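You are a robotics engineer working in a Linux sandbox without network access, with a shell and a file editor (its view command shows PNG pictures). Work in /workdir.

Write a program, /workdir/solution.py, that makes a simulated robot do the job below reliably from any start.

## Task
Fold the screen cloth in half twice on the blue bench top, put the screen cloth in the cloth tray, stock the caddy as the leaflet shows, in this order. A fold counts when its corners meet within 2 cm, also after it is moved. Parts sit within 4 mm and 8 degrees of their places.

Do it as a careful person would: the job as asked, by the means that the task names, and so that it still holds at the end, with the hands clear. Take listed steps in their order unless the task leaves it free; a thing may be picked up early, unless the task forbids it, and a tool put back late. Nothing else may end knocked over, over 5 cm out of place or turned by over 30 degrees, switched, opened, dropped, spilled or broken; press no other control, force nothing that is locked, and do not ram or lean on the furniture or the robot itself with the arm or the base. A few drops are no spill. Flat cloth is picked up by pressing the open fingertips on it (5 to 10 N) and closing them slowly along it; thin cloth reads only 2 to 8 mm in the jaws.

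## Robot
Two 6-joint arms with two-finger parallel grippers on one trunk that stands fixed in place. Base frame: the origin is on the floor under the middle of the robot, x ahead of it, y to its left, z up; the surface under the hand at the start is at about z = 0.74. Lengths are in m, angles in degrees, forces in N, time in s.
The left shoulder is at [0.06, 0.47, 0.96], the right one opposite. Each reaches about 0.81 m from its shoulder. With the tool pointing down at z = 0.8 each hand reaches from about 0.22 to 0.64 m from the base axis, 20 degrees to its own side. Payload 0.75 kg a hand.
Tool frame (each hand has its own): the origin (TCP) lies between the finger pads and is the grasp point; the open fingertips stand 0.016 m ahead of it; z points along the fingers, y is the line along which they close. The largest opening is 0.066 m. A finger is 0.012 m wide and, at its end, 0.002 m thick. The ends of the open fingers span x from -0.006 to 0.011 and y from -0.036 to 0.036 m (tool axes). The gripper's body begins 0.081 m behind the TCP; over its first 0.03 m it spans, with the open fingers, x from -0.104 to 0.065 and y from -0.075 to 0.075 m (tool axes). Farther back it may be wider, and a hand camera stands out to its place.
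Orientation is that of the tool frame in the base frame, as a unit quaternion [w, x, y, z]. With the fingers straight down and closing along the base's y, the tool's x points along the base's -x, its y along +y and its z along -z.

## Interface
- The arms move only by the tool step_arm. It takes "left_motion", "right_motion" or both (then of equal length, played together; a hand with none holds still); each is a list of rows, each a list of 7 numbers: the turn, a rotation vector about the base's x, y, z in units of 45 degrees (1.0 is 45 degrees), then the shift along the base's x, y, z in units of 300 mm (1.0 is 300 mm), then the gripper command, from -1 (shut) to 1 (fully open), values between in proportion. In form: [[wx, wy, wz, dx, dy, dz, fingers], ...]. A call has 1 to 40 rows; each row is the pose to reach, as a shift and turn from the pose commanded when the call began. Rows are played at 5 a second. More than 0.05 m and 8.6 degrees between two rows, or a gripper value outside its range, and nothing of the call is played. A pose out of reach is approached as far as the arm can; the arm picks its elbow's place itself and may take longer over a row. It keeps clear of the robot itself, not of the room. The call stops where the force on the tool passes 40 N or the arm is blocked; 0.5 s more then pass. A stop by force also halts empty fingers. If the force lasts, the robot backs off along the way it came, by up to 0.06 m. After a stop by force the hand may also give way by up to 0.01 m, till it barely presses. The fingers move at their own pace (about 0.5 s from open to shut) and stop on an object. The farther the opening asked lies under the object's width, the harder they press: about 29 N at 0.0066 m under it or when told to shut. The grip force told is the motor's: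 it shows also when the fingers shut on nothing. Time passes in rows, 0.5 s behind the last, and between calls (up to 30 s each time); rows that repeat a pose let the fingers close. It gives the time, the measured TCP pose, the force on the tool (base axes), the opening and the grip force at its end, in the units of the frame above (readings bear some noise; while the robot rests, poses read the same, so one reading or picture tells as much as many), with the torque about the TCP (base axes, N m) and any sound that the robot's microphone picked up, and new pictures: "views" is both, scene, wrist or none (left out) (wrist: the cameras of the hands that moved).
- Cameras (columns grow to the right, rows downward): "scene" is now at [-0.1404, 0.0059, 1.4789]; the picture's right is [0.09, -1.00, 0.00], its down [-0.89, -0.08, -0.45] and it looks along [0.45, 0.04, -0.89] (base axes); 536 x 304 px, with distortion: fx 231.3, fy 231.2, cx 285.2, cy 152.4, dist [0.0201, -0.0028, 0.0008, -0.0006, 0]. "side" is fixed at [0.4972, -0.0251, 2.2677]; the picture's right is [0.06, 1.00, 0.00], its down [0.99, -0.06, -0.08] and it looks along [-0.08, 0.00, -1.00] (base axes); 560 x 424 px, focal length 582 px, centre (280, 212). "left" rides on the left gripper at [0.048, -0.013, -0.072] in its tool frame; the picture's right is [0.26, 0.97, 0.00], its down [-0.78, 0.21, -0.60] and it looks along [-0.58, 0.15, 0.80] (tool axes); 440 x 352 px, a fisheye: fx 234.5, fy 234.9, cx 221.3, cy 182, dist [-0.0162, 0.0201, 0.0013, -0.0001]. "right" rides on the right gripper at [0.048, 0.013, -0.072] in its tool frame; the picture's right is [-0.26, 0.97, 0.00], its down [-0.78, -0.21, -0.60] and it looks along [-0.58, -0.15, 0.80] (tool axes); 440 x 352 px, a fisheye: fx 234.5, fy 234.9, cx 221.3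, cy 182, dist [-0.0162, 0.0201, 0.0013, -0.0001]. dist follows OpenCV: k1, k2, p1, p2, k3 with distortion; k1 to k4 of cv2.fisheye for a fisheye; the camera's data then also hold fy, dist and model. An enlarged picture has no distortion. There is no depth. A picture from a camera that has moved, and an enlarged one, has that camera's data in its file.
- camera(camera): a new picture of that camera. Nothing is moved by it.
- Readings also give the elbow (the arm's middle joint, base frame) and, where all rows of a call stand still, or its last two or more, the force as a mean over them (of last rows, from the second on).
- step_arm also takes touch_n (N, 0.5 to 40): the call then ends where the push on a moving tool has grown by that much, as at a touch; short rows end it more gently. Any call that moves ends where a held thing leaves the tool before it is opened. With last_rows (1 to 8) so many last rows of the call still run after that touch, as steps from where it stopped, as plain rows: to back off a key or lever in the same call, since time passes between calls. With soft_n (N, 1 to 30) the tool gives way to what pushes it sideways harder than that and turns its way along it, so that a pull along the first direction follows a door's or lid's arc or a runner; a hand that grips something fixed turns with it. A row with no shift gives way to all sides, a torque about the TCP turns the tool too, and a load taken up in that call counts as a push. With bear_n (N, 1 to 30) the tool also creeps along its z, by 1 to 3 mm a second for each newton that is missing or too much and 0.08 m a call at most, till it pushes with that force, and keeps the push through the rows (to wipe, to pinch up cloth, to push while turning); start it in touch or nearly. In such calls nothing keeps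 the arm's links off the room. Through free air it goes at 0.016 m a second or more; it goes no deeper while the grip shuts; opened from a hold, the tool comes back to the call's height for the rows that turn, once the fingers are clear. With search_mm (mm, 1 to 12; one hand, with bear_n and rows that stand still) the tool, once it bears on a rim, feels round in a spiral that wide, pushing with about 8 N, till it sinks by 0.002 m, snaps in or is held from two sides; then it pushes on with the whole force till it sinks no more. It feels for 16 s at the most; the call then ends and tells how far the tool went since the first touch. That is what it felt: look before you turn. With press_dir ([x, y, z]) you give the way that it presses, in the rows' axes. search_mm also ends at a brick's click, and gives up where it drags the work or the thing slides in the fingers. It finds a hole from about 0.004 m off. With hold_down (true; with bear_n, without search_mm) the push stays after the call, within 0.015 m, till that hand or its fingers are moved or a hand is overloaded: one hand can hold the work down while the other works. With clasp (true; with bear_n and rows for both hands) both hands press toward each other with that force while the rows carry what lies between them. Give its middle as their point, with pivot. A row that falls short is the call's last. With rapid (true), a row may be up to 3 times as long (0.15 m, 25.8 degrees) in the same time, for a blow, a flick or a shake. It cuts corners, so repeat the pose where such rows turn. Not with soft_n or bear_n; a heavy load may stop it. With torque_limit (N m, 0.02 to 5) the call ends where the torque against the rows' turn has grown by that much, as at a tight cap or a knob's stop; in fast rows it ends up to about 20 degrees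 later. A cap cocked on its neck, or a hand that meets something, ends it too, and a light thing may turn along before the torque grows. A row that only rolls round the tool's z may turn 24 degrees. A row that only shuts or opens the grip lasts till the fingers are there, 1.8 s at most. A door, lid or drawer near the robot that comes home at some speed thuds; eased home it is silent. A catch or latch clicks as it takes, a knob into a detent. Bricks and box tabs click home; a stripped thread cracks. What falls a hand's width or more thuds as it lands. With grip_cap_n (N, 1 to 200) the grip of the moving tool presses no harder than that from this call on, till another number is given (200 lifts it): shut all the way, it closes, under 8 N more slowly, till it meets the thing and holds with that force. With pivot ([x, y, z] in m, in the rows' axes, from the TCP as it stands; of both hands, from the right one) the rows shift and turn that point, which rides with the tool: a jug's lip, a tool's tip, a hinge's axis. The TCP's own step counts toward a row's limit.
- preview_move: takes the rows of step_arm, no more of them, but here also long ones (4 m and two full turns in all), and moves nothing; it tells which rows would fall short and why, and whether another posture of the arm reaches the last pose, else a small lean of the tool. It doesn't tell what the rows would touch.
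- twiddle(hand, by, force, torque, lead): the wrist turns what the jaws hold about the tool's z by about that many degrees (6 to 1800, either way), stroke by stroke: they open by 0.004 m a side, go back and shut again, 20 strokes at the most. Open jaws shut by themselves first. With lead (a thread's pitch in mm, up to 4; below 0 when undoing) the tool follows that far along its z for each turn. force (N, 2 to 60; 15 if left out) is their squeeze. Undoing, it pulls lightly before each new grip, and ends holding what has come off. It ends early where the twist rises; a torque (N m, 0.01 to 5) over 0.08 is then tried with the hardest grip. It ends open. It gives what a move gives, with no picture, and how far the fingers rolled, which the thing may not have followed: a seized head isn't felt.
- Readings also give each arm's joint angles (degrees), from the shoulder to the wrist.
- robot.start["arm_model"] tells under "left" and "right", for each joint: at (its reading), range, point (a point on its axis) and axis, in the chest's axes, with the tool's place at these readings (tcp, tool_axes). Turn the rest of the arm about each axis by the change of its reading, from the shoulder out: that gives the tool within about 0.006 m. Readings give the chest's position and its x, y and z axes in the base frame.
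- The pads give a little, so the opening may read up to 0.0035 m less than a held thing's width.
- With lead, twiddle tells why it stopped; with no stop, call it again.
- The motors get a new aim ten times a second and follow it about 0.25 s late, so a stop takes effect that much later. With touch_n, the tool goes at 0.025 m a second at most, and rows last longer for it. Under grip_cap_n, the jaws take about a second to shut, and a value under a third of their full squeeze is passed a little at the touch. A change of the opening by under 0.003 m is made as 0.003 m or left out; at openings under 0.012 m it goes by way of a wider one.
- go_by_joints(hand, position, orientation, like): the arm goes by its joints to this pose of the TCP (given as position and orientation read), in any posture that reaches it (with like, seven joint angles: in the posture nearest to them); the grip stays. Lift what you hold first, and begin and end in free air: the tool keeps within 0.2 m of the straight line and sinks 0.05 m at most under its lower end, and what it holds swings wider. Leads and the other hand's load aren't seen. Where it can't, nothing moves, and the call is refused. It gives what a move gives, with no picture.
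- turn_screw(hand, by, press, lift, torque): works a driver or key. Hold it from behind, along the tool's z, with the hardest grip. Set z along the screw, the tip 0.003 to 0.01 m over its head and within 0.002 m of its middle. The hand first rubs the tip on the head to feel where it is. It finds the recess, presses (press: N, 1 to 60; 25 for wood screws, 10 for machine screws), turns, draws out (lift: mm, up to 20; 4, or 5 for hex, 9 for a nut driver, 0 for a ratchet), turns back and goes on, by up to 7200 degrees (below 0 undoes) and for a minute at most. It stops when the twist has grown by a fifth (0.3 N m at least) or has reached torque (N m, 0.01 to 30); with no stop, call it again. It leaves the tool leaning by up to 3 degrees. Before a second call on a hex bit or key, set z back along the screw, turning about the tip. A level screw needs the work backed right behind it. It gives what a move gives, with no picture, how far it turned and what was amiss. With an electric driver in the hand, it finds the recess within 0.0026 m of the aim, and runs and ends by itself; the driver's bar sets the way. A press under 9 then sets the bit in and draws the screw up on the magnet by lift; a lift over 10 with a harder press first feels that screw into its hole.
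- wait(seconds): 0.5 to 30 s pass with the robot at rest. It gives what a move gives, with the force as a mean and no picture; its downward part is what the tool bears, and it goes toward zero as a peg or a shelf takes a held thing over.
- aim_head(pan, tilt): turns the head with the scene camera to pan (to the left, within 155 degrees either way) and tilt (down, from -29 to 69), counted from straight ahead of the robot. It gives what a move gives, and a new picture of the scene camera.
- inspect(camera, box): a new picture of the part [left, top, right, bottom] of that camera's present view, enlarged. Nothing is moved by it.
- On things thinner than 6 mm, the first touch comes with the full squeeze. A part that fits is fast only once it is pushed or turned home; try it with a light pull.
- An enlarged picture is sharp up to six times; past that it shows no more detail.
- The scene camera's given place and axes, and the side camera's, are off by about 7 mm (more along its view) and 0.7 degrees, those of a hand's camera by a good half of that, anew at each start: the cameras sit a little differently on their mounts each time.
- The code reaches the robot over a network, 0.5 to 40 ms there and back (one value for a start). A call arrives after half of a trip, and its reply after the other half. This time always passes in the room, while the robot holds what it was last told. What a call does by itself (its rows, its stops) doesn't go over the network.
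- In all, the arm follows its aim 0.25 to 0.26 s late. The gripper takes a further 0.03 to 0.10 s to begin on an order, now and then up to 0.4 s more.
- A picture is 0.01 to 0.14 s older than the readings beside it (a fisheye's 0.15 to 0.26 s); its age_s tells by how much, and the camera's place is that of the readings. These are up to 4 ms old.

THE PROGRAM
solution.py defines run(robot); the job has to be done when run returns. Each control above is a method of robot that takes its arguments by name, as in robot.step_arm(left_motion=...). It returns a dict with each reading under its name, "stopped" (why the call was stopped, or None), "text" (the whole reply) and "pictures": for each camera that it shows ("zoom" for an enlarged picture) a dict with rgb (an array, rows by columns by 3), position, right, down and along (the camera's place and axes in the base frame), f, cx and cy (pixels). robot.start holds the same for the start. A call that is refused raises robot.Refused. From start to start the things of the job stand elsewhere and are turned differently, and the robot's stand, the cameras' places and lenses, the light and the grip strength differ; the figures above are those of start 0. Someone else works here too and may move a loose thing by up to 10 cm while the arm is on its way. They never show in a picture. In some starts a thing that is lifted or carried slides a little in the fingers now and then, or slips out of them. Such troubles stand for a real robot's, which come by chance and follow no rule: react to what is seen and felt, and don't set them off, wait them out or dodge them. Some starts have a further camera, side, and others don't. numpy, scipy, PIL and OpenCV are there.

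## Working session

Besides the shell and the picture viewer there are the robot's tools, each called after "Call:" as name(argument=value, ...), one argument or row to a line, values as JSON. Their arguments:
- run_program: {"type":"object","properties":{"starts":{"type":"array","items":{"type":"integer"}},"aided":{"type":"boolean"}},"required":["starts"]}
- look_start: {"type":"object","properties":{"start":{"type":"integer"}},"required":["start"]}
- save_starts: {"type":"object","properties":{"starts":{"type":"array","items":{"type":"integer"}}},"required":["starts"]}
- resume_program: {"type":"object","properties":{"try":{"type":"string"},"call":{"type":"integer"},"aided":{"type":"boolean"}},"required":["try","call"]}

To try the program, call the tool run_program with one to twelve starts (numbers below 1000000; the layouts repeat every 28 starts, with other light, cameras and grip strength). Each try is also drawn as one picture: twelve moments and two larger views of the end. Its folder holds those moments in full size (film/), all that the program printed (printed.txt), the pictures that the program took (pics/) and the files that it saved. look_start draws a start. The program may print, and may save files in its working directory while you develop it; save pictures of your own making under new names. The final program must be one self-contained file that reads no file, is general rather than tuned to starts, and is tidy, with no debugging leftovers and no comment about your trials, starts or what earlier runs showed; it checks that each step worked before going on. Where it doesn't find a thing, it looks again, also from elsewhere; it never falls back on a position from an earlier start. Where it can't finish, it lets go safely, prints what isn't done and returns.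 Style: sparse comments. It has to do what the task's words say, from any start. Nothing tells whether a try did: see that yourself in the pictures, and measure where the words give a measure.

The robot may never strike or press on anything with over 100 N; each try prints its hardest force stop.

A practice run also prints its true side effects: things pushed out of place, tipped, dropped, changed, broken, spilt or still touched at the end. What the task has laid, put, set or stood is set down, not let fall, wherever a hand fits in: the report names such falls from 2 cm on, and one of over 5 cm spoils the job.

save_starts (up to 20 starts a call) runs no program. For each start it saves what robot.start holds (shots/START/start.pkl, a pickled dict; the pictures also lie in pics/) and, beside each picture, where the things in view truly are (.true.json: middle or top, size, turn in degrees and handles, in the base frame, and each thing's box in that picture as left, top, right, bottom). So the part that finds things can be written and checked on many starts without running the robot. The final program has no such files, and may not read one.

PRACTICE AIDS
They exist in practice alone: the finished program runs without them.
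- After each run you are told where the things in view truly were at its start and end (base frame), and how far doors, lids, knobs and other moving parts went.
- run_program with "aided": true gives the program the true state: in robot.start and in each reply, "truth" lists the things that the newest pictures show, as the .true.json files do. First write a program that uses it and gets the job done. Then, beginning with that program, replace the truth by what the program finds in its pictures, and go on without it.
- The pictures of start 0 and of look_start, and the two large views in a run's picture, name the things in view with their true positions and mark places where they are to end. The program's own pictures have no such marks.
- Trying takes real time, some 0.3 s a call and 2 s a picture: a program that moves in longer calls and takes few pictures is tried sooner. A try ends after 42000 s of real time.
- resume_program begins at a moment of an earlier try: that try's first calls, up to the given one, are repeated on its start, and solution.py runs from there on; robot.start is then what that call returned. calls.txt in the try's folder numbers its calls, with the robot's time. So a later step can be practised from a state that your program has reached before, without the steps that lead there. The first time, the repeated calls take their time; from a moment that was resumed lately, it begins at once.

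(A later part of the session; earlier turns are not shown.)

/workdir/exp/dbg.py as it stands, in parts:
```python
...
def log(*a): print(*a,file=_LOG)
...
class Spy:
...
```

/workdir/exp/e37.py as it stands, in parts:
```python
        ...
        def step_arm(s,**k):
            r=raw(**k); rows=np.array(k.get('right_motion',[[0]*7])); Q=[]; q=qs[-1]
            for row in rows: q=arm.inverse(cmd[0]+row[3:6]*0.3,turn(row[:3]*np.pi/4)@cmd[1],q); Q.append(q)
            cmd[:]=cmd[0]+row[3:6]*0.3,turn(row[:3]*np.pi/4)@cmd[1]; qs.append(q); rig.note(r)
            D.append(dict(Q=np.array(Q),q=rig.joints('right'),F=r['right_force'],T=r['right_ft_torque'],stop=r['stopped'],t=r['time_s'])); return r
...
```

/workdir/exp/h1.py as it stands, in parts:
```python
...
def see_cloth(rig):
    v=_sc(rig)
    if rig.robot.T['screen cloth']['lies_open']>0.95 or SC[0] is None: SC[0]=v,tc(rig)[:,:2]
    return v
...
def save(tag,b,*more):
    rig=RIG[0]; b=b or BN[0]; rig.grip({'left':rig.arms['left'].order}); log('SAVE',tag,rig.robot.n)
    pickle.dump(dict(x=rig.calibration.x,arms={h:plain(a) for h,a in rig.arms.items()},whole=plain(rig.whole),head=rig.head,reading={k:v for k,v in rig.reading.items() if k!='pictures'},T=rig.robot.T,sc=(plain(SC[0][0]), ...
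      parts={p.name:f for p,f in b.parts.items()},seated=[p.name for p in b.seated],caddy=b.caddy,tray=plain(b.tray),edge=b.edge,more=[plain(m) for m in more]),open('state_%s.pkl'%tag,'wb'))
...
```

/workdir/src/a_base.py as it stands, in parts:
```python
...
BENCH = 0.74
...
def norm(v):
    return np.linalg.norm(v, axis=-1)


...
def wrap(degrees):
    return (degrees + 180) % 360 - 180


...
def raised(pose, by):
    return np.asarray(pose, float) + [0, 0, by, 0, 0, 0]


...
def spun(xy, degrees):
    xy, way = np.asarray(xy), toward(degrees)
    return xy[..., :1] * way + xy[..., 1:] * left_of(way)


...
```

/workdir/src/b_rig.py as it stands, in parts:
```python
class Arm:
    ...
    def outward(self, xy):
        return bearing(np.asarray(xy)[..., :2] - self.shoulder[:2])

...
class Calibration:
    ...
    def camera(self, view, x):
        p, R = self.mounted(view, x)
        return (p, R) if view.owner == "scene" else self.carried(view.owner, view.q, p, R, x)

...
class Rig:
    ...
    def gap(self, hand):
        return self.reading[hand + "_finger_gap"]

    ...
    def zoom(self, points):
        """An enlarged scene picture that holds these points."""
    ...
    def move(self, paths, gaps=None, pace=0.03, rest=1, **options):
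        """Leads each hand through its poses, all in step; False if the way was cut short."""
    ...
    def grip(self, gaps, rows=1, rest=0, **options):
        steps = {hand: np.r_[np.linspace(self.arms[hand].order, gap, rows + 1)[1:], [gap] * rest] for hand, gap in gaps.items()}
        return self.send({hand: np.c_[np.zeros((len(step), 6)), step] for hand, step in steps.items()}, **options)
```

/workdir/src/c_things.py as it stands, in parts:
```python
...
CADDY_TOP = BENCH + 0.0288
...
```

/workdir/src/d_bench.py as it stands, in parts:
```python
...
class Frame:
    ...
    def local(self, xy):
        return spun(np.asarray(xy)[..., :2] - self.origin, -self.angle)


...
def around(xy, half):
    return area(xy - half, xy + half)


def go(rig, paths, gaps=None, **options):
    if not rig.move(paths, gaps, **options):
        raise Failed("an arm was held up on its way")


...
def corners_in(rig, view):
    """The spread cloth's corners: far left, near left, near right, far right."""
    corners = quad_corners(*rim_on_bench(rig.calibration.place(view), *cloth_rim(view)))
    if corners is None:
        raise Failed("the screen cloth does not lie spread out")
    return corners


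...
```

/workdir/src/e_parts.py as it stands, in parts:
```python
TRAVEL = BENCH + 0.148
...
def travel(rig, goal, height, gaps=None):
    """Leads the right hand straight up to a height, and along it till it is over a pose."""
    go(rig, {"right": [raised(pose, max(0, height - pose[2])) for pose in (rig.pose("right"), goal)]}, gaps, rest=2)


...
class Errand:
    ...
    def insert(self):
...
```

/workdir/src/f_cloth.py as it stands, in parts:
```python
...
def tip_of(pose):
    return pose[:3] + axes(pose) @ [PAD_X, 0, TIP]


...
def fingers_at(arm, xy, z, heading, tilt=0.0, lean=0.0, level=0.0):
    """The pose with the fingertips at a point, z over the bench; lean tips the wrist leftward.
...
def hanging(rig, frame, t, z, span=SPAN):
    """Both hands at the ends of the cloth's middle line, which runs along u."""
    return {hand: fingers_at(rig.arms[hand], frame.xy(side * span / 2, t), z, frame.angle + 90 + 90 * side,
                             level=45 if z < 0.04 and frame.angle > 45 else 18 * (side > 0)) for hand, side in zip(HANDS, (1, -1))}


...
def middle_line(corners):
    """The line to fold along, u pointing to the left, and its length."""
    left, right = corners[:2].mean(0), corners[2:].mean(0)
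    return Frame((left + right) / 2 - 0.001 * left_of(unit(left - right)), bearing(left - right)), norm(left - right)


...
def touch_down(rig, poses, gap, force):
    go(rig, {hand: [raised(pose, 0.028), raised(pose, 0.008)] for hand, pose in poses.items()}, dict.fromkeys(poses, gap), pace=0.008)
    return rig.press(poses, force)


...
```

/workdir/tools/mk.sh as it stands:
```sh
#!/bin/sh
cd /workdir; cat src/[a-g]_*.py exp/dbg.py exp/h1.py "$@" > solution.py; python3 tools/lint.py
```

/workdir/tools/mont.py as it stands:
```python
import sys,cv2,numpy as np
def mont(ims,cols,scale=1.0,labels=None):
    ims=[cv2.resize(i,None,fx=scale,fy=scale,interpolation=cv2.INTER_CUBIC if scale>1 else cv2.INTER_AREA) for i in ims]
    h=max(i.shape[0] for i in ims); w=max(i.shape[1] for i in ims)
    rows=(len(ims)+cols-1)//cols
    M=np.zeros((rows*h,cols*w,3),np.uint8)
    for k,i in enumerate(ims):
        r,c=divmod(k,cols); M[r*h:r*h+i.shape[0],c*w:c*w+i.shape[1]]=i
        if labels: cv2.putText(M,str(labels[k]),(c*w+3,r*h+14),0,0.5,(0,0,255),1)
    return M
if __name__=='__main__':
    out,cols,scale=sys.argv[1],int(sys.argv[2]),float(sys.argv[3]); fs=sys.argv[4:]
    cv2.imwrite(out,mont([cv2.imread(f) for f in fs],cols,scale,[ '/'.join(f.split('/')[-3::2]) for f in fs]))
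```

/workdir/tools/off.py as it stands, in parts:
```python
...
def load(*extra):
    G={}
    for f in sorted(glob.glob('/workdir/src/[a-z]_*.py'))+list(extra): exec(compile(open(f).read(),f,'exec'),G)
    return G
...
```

View /workdir/v/a.png

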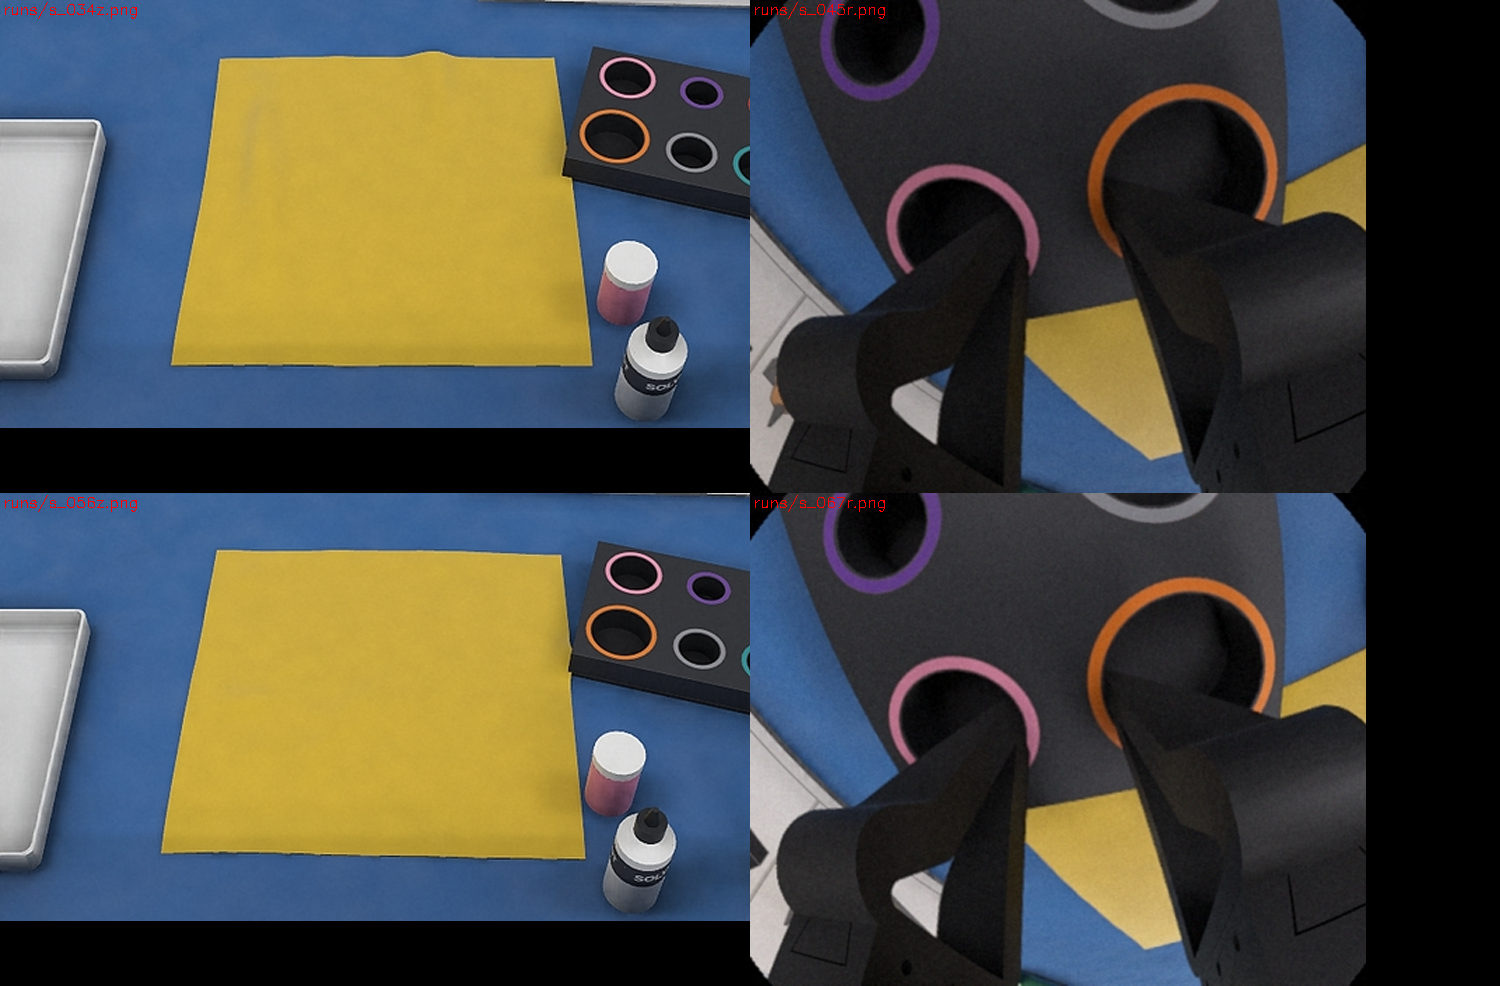

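```bash
cd /workdir && cat > exp/e53.py <<'E'
def run(robot):
    rb=Spy(robot); z=[0]
    def rep(tag,r):
        log(tag,np.round(np.array(r['right_position'])*1000,1),r['right_force'],np.round(np.array(r['left_position'])*1000,1),r['left_force'],r['right_finger_gap'],r.get('stopped'))
    def pic(tag):
        r=rb.camera(camera='right'); r=rb.inspect(camera='right',box=[150,120,440,352]); cv2.imwrite('t_%s.png'%tag,np.asarray(r['pictures']['zoom']['rgb'])[...,::-1].astype(np.uint8))
    def mv(rows): return rb.step_arm(right_motion=[[*(np.array(r[:3])/45),*(np.array(r[3:])/300),-1] for r in rows])
    rep('s',robot.start)
    for k in range(4): rep('wait',rb.wait(seconds=8))
    pic('a')
    for k in range(3): rep('yaw',mv([[0,0,a,0,0,0] for a in (4,8,4,0,-4,-8,-4,0)*2]))
    pic('b')
    for k in range(3): rep('lift',mv([[0,0,0,0,0,d] for d in (3,6,9,9,9)]))
    pic('c')
E
tools/mk.sh exp/e53.py
```

```text
(no output)
```

Call:
resume_program(
  try="084_start221",
  call=44,
  aided=true,
)

```text
start 221: the program ran to its end; ended at 126 s after 16 calls; force stops 0; side effects: cs caddy is still touched; cs cloth is still touched; picture: runs/110_start221/film.png
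truly, at the start (base frame, m): screen cloth middle [0.437, 0.023, 0.741], its own corners [[0.287, 0.172, 0.741], [0.287, -0.126, 0.741], [0.586, -0.121, 0.742], [0.584, 0.168, 0.741]], 99% lying open; blue bench top top [0.535, 0.025, 0.74], turned -90.0 degrees; cloth tray inside top [0.385, 0.36, 0.744], turned -90.0 degrees; cleaning caddy middle [0.483, -0.25, 0.754], turned 74.0 degrees; solvent bottle middle [0.263, -0.158, 0.793], turned -45.0 degrees; screen spray middle [0.259, -0.321, 0.794], turned 25.0 degrees; finger cot tube middle [0.354, -0.44, 0.775], turned -103.0 degrees; air blower middle [0.24, -0.394, 0.794], turned 101.0 degrees; swab tube middle [0.278, -0.258, 0.783], turned -22.0 degrees; lens brush middle [0.348, -0.358, 0.78], turned 124.0 degrees; inspection torch middle [0.37, -0.501, 0.782], turned 43.0 degrees; sticker tub middle [0.337, -0.151, 0.769], turned 112.0 degrees; leaflet middle [0.746, -0.27, 0.873], turned -92.0 degrees; cloth tray middle [0.385, 0.36, 0.752], turned -90.0 degrees
truly, at the end (base frame, m): screen cloth middle [0.44, 0.015, 0.744], its own corners [[0.288, 0.162, 0.741], [0.307, -0.134, 0.741], [0.574, -0.139, 0.742], [0.582, 0.157, 0.741]], 97% lying open; blue bench top top [0.535, 0.025, 0.74], turned -90.0 degrees; cloth tray inside top [0.385, 0.36, 0.744], turned -90.0 degrees; cleaning caddy middle [0.474, -0.264, 0.769], turned 74.0 degrees; solvent bottle middle [0.263, -0.158, 0.793], turned -45.0 degrees; screen spray middle [0.259, -0.321, 0.794], turned 25.0 degrees; finger cot tube middle [0.354, -0.44, 0.775], turned -103.0 degrees; air blower middle [0.24, -0.394, 0.794], turned 101.0 degrees; swab tube middle [0.278, -0.258, 0.783], turned -22.0 degrees; lens brush middle [0.348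, -0.358, 0.78], turned 124.0 degrees; inspection torch middle [0.37, -0.501, 0.782], turned 43.0 degrees; sticker tub middle [0.337, -0.151, 0.769], turned 112.0 degrees; cloth tray middle [0.385, 0.36, 0.752], turned -90.0 degrees; leaflet middle [0.746, -0.27, 0.873], turned -92.0 degrees; pack of surface wipes middle [0.805, 0.225, 0.766], turned -93.0 degrees
```

```bash
cd /workdir && cat runs/110_*/log.txt | cut -c1-160; python3 tools/mont.py v/a.png 3 1.0 runs/110_*/t_{a,b,c}.png
```

```text
s [ 502.3 -177.   780.6] [16.4, 17.3, -10.6] [436.  127.5 759. ] [-3.6, 1.5, 18.1] 0.023 None
wait [ 502.8 -178.8  781.8] [11.5, 12.4, -10.5] [436.  127.4 759. ] [-2.9, 2.1, 19.4] 0.023 None
wait [ 503.2 -179.2  783. ] [6.6, 10.9, -9.8] [436.  127.4 759. ] [-2.7, 1.3, 18.1] 0.023 None
wait [ 503.6 -179.6  784.3] [5.6, 9.3, -9.5] [436.  127.4 759. ] [-2.5, 2.5, 18.2] 0.023 None
wait [ 503.9 -179.7  785.5] [3.2, 7.1, -8.4] [436.  127.4 759. ] [-2.8, 3.1, 18.7] 0.023 None
yaw [ 504.6 -183.9  785.3] [-4.1, 2.9, -8.8] [436.1 127.4 759. ] [-2.7, 1.8, 19.0] 0.023 None
yaw [ 505.4 -184.6  785.3] [12.2, 10.4, -7.4] [436.1 127.4 759. ] [-2.7, 2.3, 17.3] 0.0231 None
yaw [ 506.9 -184.6  786.7] [6.3, 7.6, -7.5] [436.1 127.4 759. ] [-2.2, 2.2, 18.3] 0.023 None
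lift [ 502.9 -184.6  786.9] [-2.3, 2.3, -12.4] [436.1 127.4 759. ] [-2.3, 3.4, 19.2] 0.023 None
lift [ 500.9 -184.9  789.6] [-1.7, 3.8, -15.2] [436.1 127.4 759. ] [-2.8, 1.5, 18.3] 0.023 None
lift [ 500.5 -185.4  796.1] [-1.2, 2.7, -15.6] [436.1 127.4 759. ] [-2.2, 1.8, 18.4] 0.023 None
```

View /workdir/v/a.png

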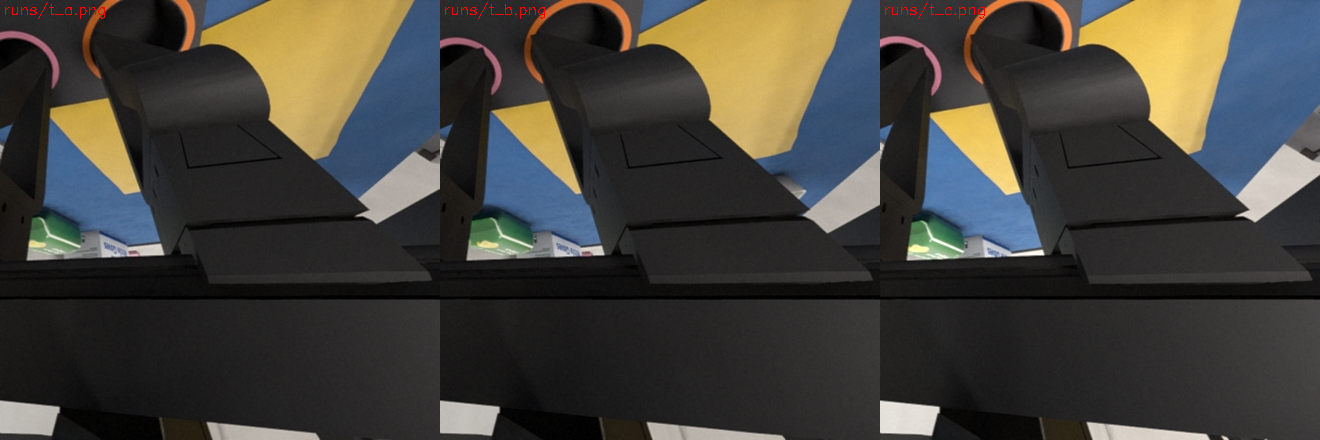

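```bash
cd /workdir && cat > exp/e53.py <<'E'
def run(robot):
    rb=Spy(robot); z=[0]
    def rep(tag,r):
        rb.camera(camera='scene'); T=rb.T; c=np.array(T['screen cloth']['own_corners'])*1000
        log(tag,np.round(np.array(r['right_position'])*1000,1),r['right_force'],r['left_force'],'cloth',c[0,1].round(),c[1,:2].round(),'caddy',np.round(np.array(T['cleaning caddy']['centre'])*1000),r.get('stopped'))
    def mv(rows): return rb.step_arm(right_motion=[[*(np.array(r[:3])/45),*(np.array(r[3:])/300),-1] for r in rows])
    rep('s',robot.start)
    g=2*0.04/0.066-1
    for k in range(3): rep('pin',rb.step_arm(left_motion=[[0,0,0,0,0,-d/300,g] for d in (2,4,4)]))
    for k in range(3):
        rep('pull',mv([[0,0,0,0,-d,0] for d in (2,4,4)]))
        rep('yaw',mv([[0,0,a,0,0,0] for a in (4,8,4,0,-4,-8,-4,0)*2]))
E
tools/mk.sh exp/e53.py
```

```text
(no output)
```

Call:
resume_program(
  try="084_start221",
  call=44,
  aided=true,
)

```text
start 221: the program ran to its end; ended at 94 s after 19 calls; force stops 0; side effects: cs caddy is still touched; cs cloth is still touched; picture: runs/111_start221/film.png
truly, at the start (base frame, m): screen cloth middle [0.437, 0.023, 0.741], its own corners [[0.287, 0.172, 0.741], [0.287, -0.126, 0.741], [0.586, -0.121, 0.742], [0.584, 0.168, 0.741]], 99% lying open; blue bench top top [0.535, 0.025, 0.74], turned -90.0 degrees; cloth tray inside top [0.385, 0.36, 0.744], turned -90.0 degrees; cleaning caddy middle [0.483, -0.25, 0.754], turned 74.0 degrees; solvent bottle middle [0.263, -0.158, 0.793], turned -45.0 degrees; screen spray middle [0.259, -0.321, 0.794], turned 25.0 degrees; finger cot tube middle [0.354, -0.44, 0.775], turned -103.0 degrees; air blower middle [0.24, -0.394, 0.794], turned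 101.0 degrees; swab tube middle [0.278, -0.258, 0.783], turned -22.0 degrees; lens brush middle [0.348, -0.358, 0.78], turned 124.0 degrees; inspection torch middle [0.37, -0.501, 0.782], turned 43.0 degrees; sticker tub middle [0.337, -0.151, 0.769], turned 112.0 degrees; leaflet middle [0.746, -0.27, 0.873], turned -92.0 degrees; cloth tray middle [0.385, 0.36, 0.752], turned -90.0 degrees
truly, at the end (base frame, m): screen cloth middle [0.438, 0.01, 0.742], its own corners [[0.291, 0.164, 0.741], [0.302, -0.133, 0.741], [0.576, -0.144, 0.742], [0.577, 0.15, 0.741]], 95% lying open; blue bench top top [0.535, 0.025, 0.74], turned -90.0 degrees; cloth tray inside top [0.385, 0.36, 0.744], turned -90.0 degrees; cleaning caddy middle [0.472, -0.276, 0.759], turned 71.0 degrees; solvent bottle middle [0.263, -0.158, 0.793], turned -45.0 degrees; screen spray middle [0.259, -0.321, 0.794], turned 25.0 degrees; finger cot tube middle [0.354, -0.44, 0.775], turned -103.0 degrees; air blower middle [0.24, -0.394, 0.794], turned 101.0 degrees; swab tube middle [0.278, -0.258, 0.783], turned -22.0 degrees; lens brush middle [0.348, -0.358, 0.78], turned 124.0 degrees; inspection torch middle [0.37, -0.501, 0.782], turned 43.0 degrees; sticker tub middle [0.337, -0.151, 0.769], turned 112.0 degrees; cloth tray middle [0.385, 0.36, 0.752], turned -90.0 degrees; leaflet middle [0.746, -0.27, 0.873], turned -92.0 degrees; pack of surface wipes middle [0.805, 0.225, 0.766], turned -93.0 degrees
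```

```bash
cd /workdir && cat runs/111_*/log.txt | cut -c1-190
```

```text
s [ 502.3 -177.   780.6] [16.4, 17.3, -10.6] [-3.6, 1.5, 18.1] cloth 171.0 [ 285. -127.] caddy [ 477. -262.  760.] None
pin [ 502.5 -177.6  780.9] [16.7, 18.1, -9.2] [-5.8, 5.0, 23.4] cloth 170.0 [ 286. -128.] caddy [ 477. -262.  760.] None
pin [ 502.5 -178.8  780.6] [14.8, 15.5, -10.7] [-9.9, 9.5, 26.7] cloth 170.0 [ 286. -127.] caddy [ 476. -263.  760.] None
pin [ 503.1 -179.6  781.1] [10.1, 11.6, -10.8] [-11.2, 10.7, 31.2] cloth 170.0 [ 286. -128.] caddy [ 477. -264.  760.] None
pull [ 502.  -182.1  780.3] [17.7, 17.9, -10.5] [-10.3, 10.3, 32.4] cloth 169.0 [ 288. -128.] caddy [ 476. -267.  760.] None
yaw [ 504.7 -189.4  780.6] [3.0, 5.7, -9.2] [-10.0, 9.5, 31.0] cloth 166.0 [ 298. -131.] caddy [ 475. -271.  760.] None
pull [ 503.4 -189.4  779.9] [15.8, 15.8, -11.0] [-9.9, 9.2, 31.4] cloth 166.0 [ 298. -131.] caddy [ 474. -271.  759.] None
yaw [ 503.5 -191.9  779.1] [13.2, 13.0, -11.0] [-8.8, 9.1, 31.6] cloth 165.0 [ 300. -132.] caddy [ 473. -273.  759.] None
pull [ 501.8 -192.3  778.7] [15.4, 15.8, -9.9] [-8.5, 7.6, 32.5] cloth 165.0 [ 300. -132.] caddy [ 472. -273.  759.] None
yaw [ 503.2 -195.4  779.1] [8.9, 10.0, -11.9] [-8.4, 7.0, 30.9] cloth 164.0 [ 302. -133.] caddy [ 472. -276.  759.] None
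```

```bash
cd /workdir && python3 - <<'E'
import cv2,numpy as np,pickle,sys
sys.path.insert(0,'tools')
ims=[]
for st,fs in(('193',['034z','056z','078z','101z','125z']),('221',['034z','056z','078z','100z','122z'])):
  import glob
  for f in sorted(glob.glob('runs/084_start%s/k_*z.pkl'%st)):
    n=int(f[-8:-5])
    if n>135: continue
    T=pickle.load(open(f,'rb'))['truth']
    print(st,n,np.round(np.array(T['cleaning caddy']['centre'])*1000),T['cleaning caddy']['yaw'],T['cleaning caddy'].get('tilt'),np.round(np.array(T['screen cloth']['own_corners'])[:,:2]*1000).ravel())
E
python3 tools/mont.py v/a.png 2 1.4 runs/084_start193/s_{078z,101z,114r,125z}.png
```

```text
193 4 [ 483. -249.  754.] 74.0 0 [ 287.  172.  287. -126.  586. -121.  584.  168.]
193 14 [ 483. -249.  754.] 74.0 0 [ 287.  172.  287. -126.  586. -121.  584.  168.]
193 16 [ 483. -249.  754.] 74.0 0 [ 287.  172.  287. -126.  586. -121.  584.  168.]
193 26 [ 483. -249.  754.] 74.0 0 [ 287.  172.  287. -126.  586. -121.  584.  168.]
193 27 [ 483. -249.  754.] 74.0 0 [ 287.  172.  287. -126.  586. -121.  584.  168.]
193 29 [ 483. -249.  754.] 74.0 0 [ 287.  172.  287. -126.  586. -121.  584.  168.]
193 34 [ 483. -249.  754.] 74.0 0 [ 287.  172.  287. -126.  586. -121.  584.  168.]
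193 51 [ 477. -263.  754.] 74.0 0 [ 290.  168.  286. -129.  576. -137.  581.  158.]
193 56 [ 477. -263.  754.] 74.0 0 [ 290.  168.  286. -129.  576. -137.  581.  158.]
193 73 [ 468. -274.  754.] 75.0 0 [ 294.  166.  282. -131.  568. -150.  579.  145.]
193 78 [ 468. -274.  754.] 75.0 0 [ 294.  166.  282. -131.  568. -150.  579.  145.]
193 96 [ 462. -284.  754.] 75.0 0 [ 297.  162.  281. -134.  561. -162.  580.  133.]
193 101 [ 462. -284.  754.] 75.0 0 [ 297.  162.  281. -134.  561. -162.  580.  133.]
193 120 [ 456. -298.  754.] 74.0 0 [ 296.  164.  281. -134.  553. -166.  583.  129.]
193 125 [ 456. -298.  754.] 74.0 0 [ 296.  164.  281. -134.  553. -166.  583.  129.]
193 127 [ 456. -298.  754.] 74.0 0 [ 296.  164.  281. -134.  553. -166.  583.  129.]
193 131 [ 456. -298.  754.] 74.0 0 [ 296.  164.  281. -134.  553. -166.  583.  129.]
221 4 [ 483. -250.  754.] 74.0 0 [ 287.  172.  287. -126.  586. -121.  584.  168.]
221 14 [ 483. -250.  754.] 74.0 0 [ 287.  172.  287. -126.  586. -121.  584.  168.]
221 16 [ 483. -250.  754.] 74.0 0 [ 287.  172.  287. -126.  586. -121.  584.  168.]
221 26 [ 483. -250.  754.] 74.0 0 [ 287.  172.  287. -126.  586. -121.  584.  168.]
221 27 [ 483. -250.  754.] 74.0 0 [ 287.  172.  287. -126.  586. -121.  584.  168.]
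221 29 [ 483. -250.  754.] 74.0 0 [ 287.  172.  287. -126.  586. -121.  584.  168.]
221 34 [ 483. -250.  754.] 74.0 0 [ 287.  172.  287. -126.  586. -121.  584.  168.]
221 51 [ 476. -262.  754.] 75.0 0 [ 290.  169.  284. -129.  574. -138.  581.  157.]
221 56 [ 476. -262.  754.] 75.0 0 [ 290.  169.  284. -129.  574. -138.  581.  157.]
221 73 [ 468. -275.  754.] 75.0 0 [ 294.  166.  280. -130.  566. -152.  579.  143.]
221 78 [ 468. -275.  754.] 75.0 0 [ 294.  166.  280. -130.  566. -152.  579.  143.]
221 96 [ 461. -285.  754.] 75.0 0 [ 297.  161.  279. -134.  559. -165.  578.  130.]
221 101 [ 461. -285.  754.] 75.0 0 [ 297.  161.  279. -134.  559. -165.  578.  130.]
221 117 [ 454. -297.  754.] 76.0 0 [ 302.  157.  280. -135.  550. -179.  578.  115.]
221 122 [ 454. -297.  754.] 76.0 0 [ 302.  157.  280. -135.  550. -179.  578.  115.]
221 124 [ 454. -297.  754.] 76.0 0 [ 302.  157.  280. -135.  550. -179.  578.  115.]
221 128 [ 454. -297.  754.] 76.0 0 [ 302.  157.  280. -135.  550. -179.  578.  115.]
```

View /workdir/v/a.png

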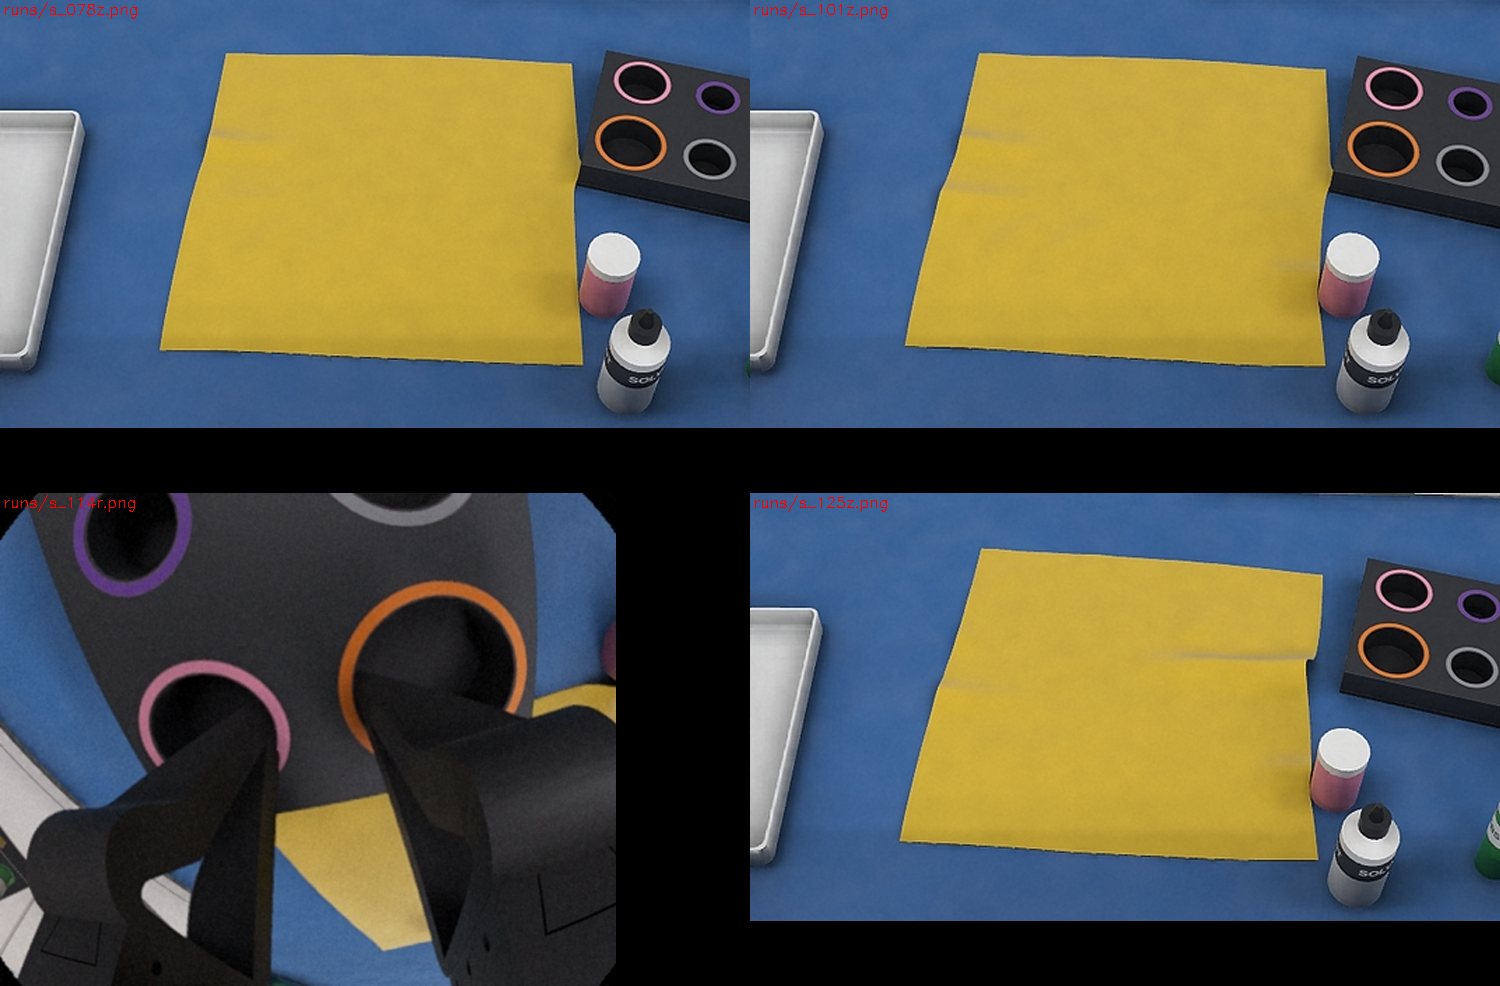

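```bash
cd /workdir && cat > exp/e54.py <<'E'
def slide_caddy(rig, bench, needed, pin):
    arm=rig.arms['right']; scene=see_cloth(rig); line,length=middle_line(corners_in(rig,scene))
    web = min(bench.caddy[:2] + spun([[-0.088, -0.002], [0.087, -0.002]], bench.caddy[2]), key=lambda xy: norm(needed[:, :2] - xy).min())
    heading = min(bench.caddy[2] + np.array([0, 180]), key=lambda heading: abs(wrap(heading - arm.outward(web))))
    start=fingers_at(arm, web, CADDY_TOP - BENCH - 0.011, heading)
    travel(rig, start, TRAVEL, {"right": 0.06})
    rig.move({"right": [raised(start, 0.025), start]}, pace=0.01)
    rig.grip({"right": 0.0}, rows=3, rest=2, grip_cap_n=200)
    pose=hanging(rig, line, 0, 0.001, length - 0.036)['left']
    go(rig, {"left": raised(pose, 0.12)}, {"left": 0.04})
    touch_down(rig, {"left": pose}, 0.04, 8)
    for rows in (6,2,1):
        if rig.grip({'left': 0.0}, rows=rows, rest=2, grip_cap_n=200): break
    save('hook',bench,line,length)
    def rep(tag):
        rig.zoom(around(line.origin,0.25)); T=rig.robot.T; c=np.array(T['screen cloth']['own_corners'])*1000
        log(tag,rig.robot.n,(line.local(tip_of(rig.pose('left')))*1000).round(),rig.gap('left'),rig.reading['left_force'],rig.reading['right_force'],'cloth',c[:,:2].round().ravel(),'caddy',np.round(np.array(T['cleaning caddy']['centre'])*1000))
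    rep('pinched')
    for d in (0.015,0.03,0.045,0.06,0.075):
        ok=rig.move({'left':hanging(rig,line,0,0.012,length-0.036+2*d)['left']},pace=0.012); rep('pull %s'%ok)
    raise SystemExit
_r2=run
def run(robot):
    try: _r2(robot)
    except SystemExit: pass
E
tools/mk.sh exp/e54.py
```

```text
(no output)
```

Call:
run_program(
  starts=[221],
  aided=true,
)

```text
start 221: the program ran to its end; ended at 82 s after 57 calls; force stops 0; side effects: cs caddy is still touched; cs cloth is still touched; picture: runs/112_start221/film.png
truly, at the start (base frame, m): screen cloth middle [0.437, 0.023, 0.741], its own corners [[0.287, 0.172, 0.741], [0.287, -0.126, 0.741], [0.586, -0.121, 0.742], [0.584, 0.168, 0.741]], 99% lying open; blue bench top top [0.535, 0.025, 0.74], turned -90.0 degrees; cloth tray inside top [0.385, 0.36, 0.744], turned -90.0 degrees; cleaning caddy middle [0.483, -0.25, 0.754], turned 74.0 degrees; solvent bottle middle [0.263, -0.158, 0.793], turned -45.0 degrees; screen spray middle [0.259, -0.321, 0.794], turned 25.0 degrees; finger cot tube middle [0.354, -0.44, 0.775], turned -103.0 degrees; air blower middle [0.24, -0.394, 0.794], turned 101.0 degrees; swab tube middle [0.278, -0.258, 0.783], turned -22.0 degrees; lens brush middle [0.348, -0.358, 0.78], turned 124.0 degrees; inspection torch middle [0.37, -0.501, 0.782], turned 43.0 degrees; sticker tub middle [0.337, -0.151, 0.769], turned 112.0 degrees; leaflet middle [0.746, -0.27, 0.873], turned -92.0 degrees; cloth tray middle [0.385, 0.36, 0.752], turned -90.0 degrees
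truly, at the end (base frame, m): screen cloth middle [0.434, 0.061, 0.744], its own corners [[0.302, 0.211, 0.741], [0.311, -0.086, 0.741], [0.569, -0.088, 0.742], [0.547, 0.205, 0.741]], 87% lying open; blue bench top top [0.535, 0.025, 0.74], turned -90.0 degrees; cloth tray inside top [0.385, 0.36, 0.744], turned -90.0 degrees; cleaning caddy middle [0.471, -0.23, 0.754], turned 74.0 degrees; solvent bottle middle [0.263, -0.158, 0.793], turned -45.0 degrees; screen spray middle [0.259, -0.321, 0.794], turned 25.0 degrees; finger cot tube middle [0.354, -0.44, 0.775], turned -103.0 degrees; air blower middle [0.24, -0.394, 0.794], turned 101.0 degrees; swab tube middle [0.278, -0.258, 0.783], turned -22.0 degrees; lens brush middle [0.348, -0.358, 0.78], turned 124.0 degrees; inspection torch middle [0.37, -0.501, 0.782], turned 43.0 degrees; sticker tub middle [0.337, -0.151, 0.769], turned 112.0 degrees; cloth tray middle [0.385, 0.36, 0.752], turned -90.0 degrees; leaflet middle [0.746, -0.27, 0.873], turned -92.0 degrees; pack of surface wipes middle [0.805, 0.225, 0.766], turned -93.0 degrees
```

```bash
cd /workdir && cat runs/112_*/log.txt | cut -c1-200 | tail -12; python3 tools/mont.py v/a.png 3 1.0 $(ls runs/112_*/s_*z.png | tail -6)
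```

```text
N tray #27 [1. 0.] 0.23600000000000007
N parts #31 caddy 0.19 [0. 1.] 0.76/2 0.72/1 0.78/3 0.86/2 0.77/1 0.72/4 0.84/2 0.71/1
SAVE hook 46
pinched 47 [127.   1.] 0.0022 [-3.6, 2.6, 12.6] [-4.1, -2.7, 2.6] cloth [ 304.  177.  286. -122.  585. -121.  563.  176.] caddy [ 482. -249.  754.]
pull True 49 [141.   1.] 0.0022 [12.8, -12.4, -6.4] [-3.5, -2.4, 3.9] cloth [ 305.  183.  290. -113.  582. -115.  564.  177.] caddy [ 482. -249.  754.]
pull True 51 [149.   2.] 0.0022 [13.7, -17.4, -5.0] [-2.7, -1.6, 4.1] cloth [ 304.  188.  296. -108.  580. -112.  559.  181.] caddy [ 482. -249.  754.]
pull True 53 [157.   3.] 0.0022 [13.8, -23.1, -5.1] [-2.7, 0.3, 3.3] cloth [ 303.  192.  304. -104.  577. -106.  553.  186.] caddy [ 480. -246.  754.]
MOVED call 54 cleaning caddy [0.48, -0.246, 0.754] [0.476, -0.239, 0.754]
pull True 55 [167.   4.] 0.0022 [12.8, -26.3, -6.3] [6.1, 11.8, 4.4] cloth [303. 200. 309. -97. 573. -98. 551. 194.] caddy [ 476. -239.  754.]
MOVED call 56 cleaning caddy [0.476, -0.239, 0.754] [0.471, -0.23, 0.754]
pull True 57 [180.   5.] 0.0022 [10.1, -28.0, -6.5] [-0.9, 12.2, 2.6] cloth [302. 211. 311. -86. 569. -88. 547. 205.] caddy [ 471. -230.  754.]
```

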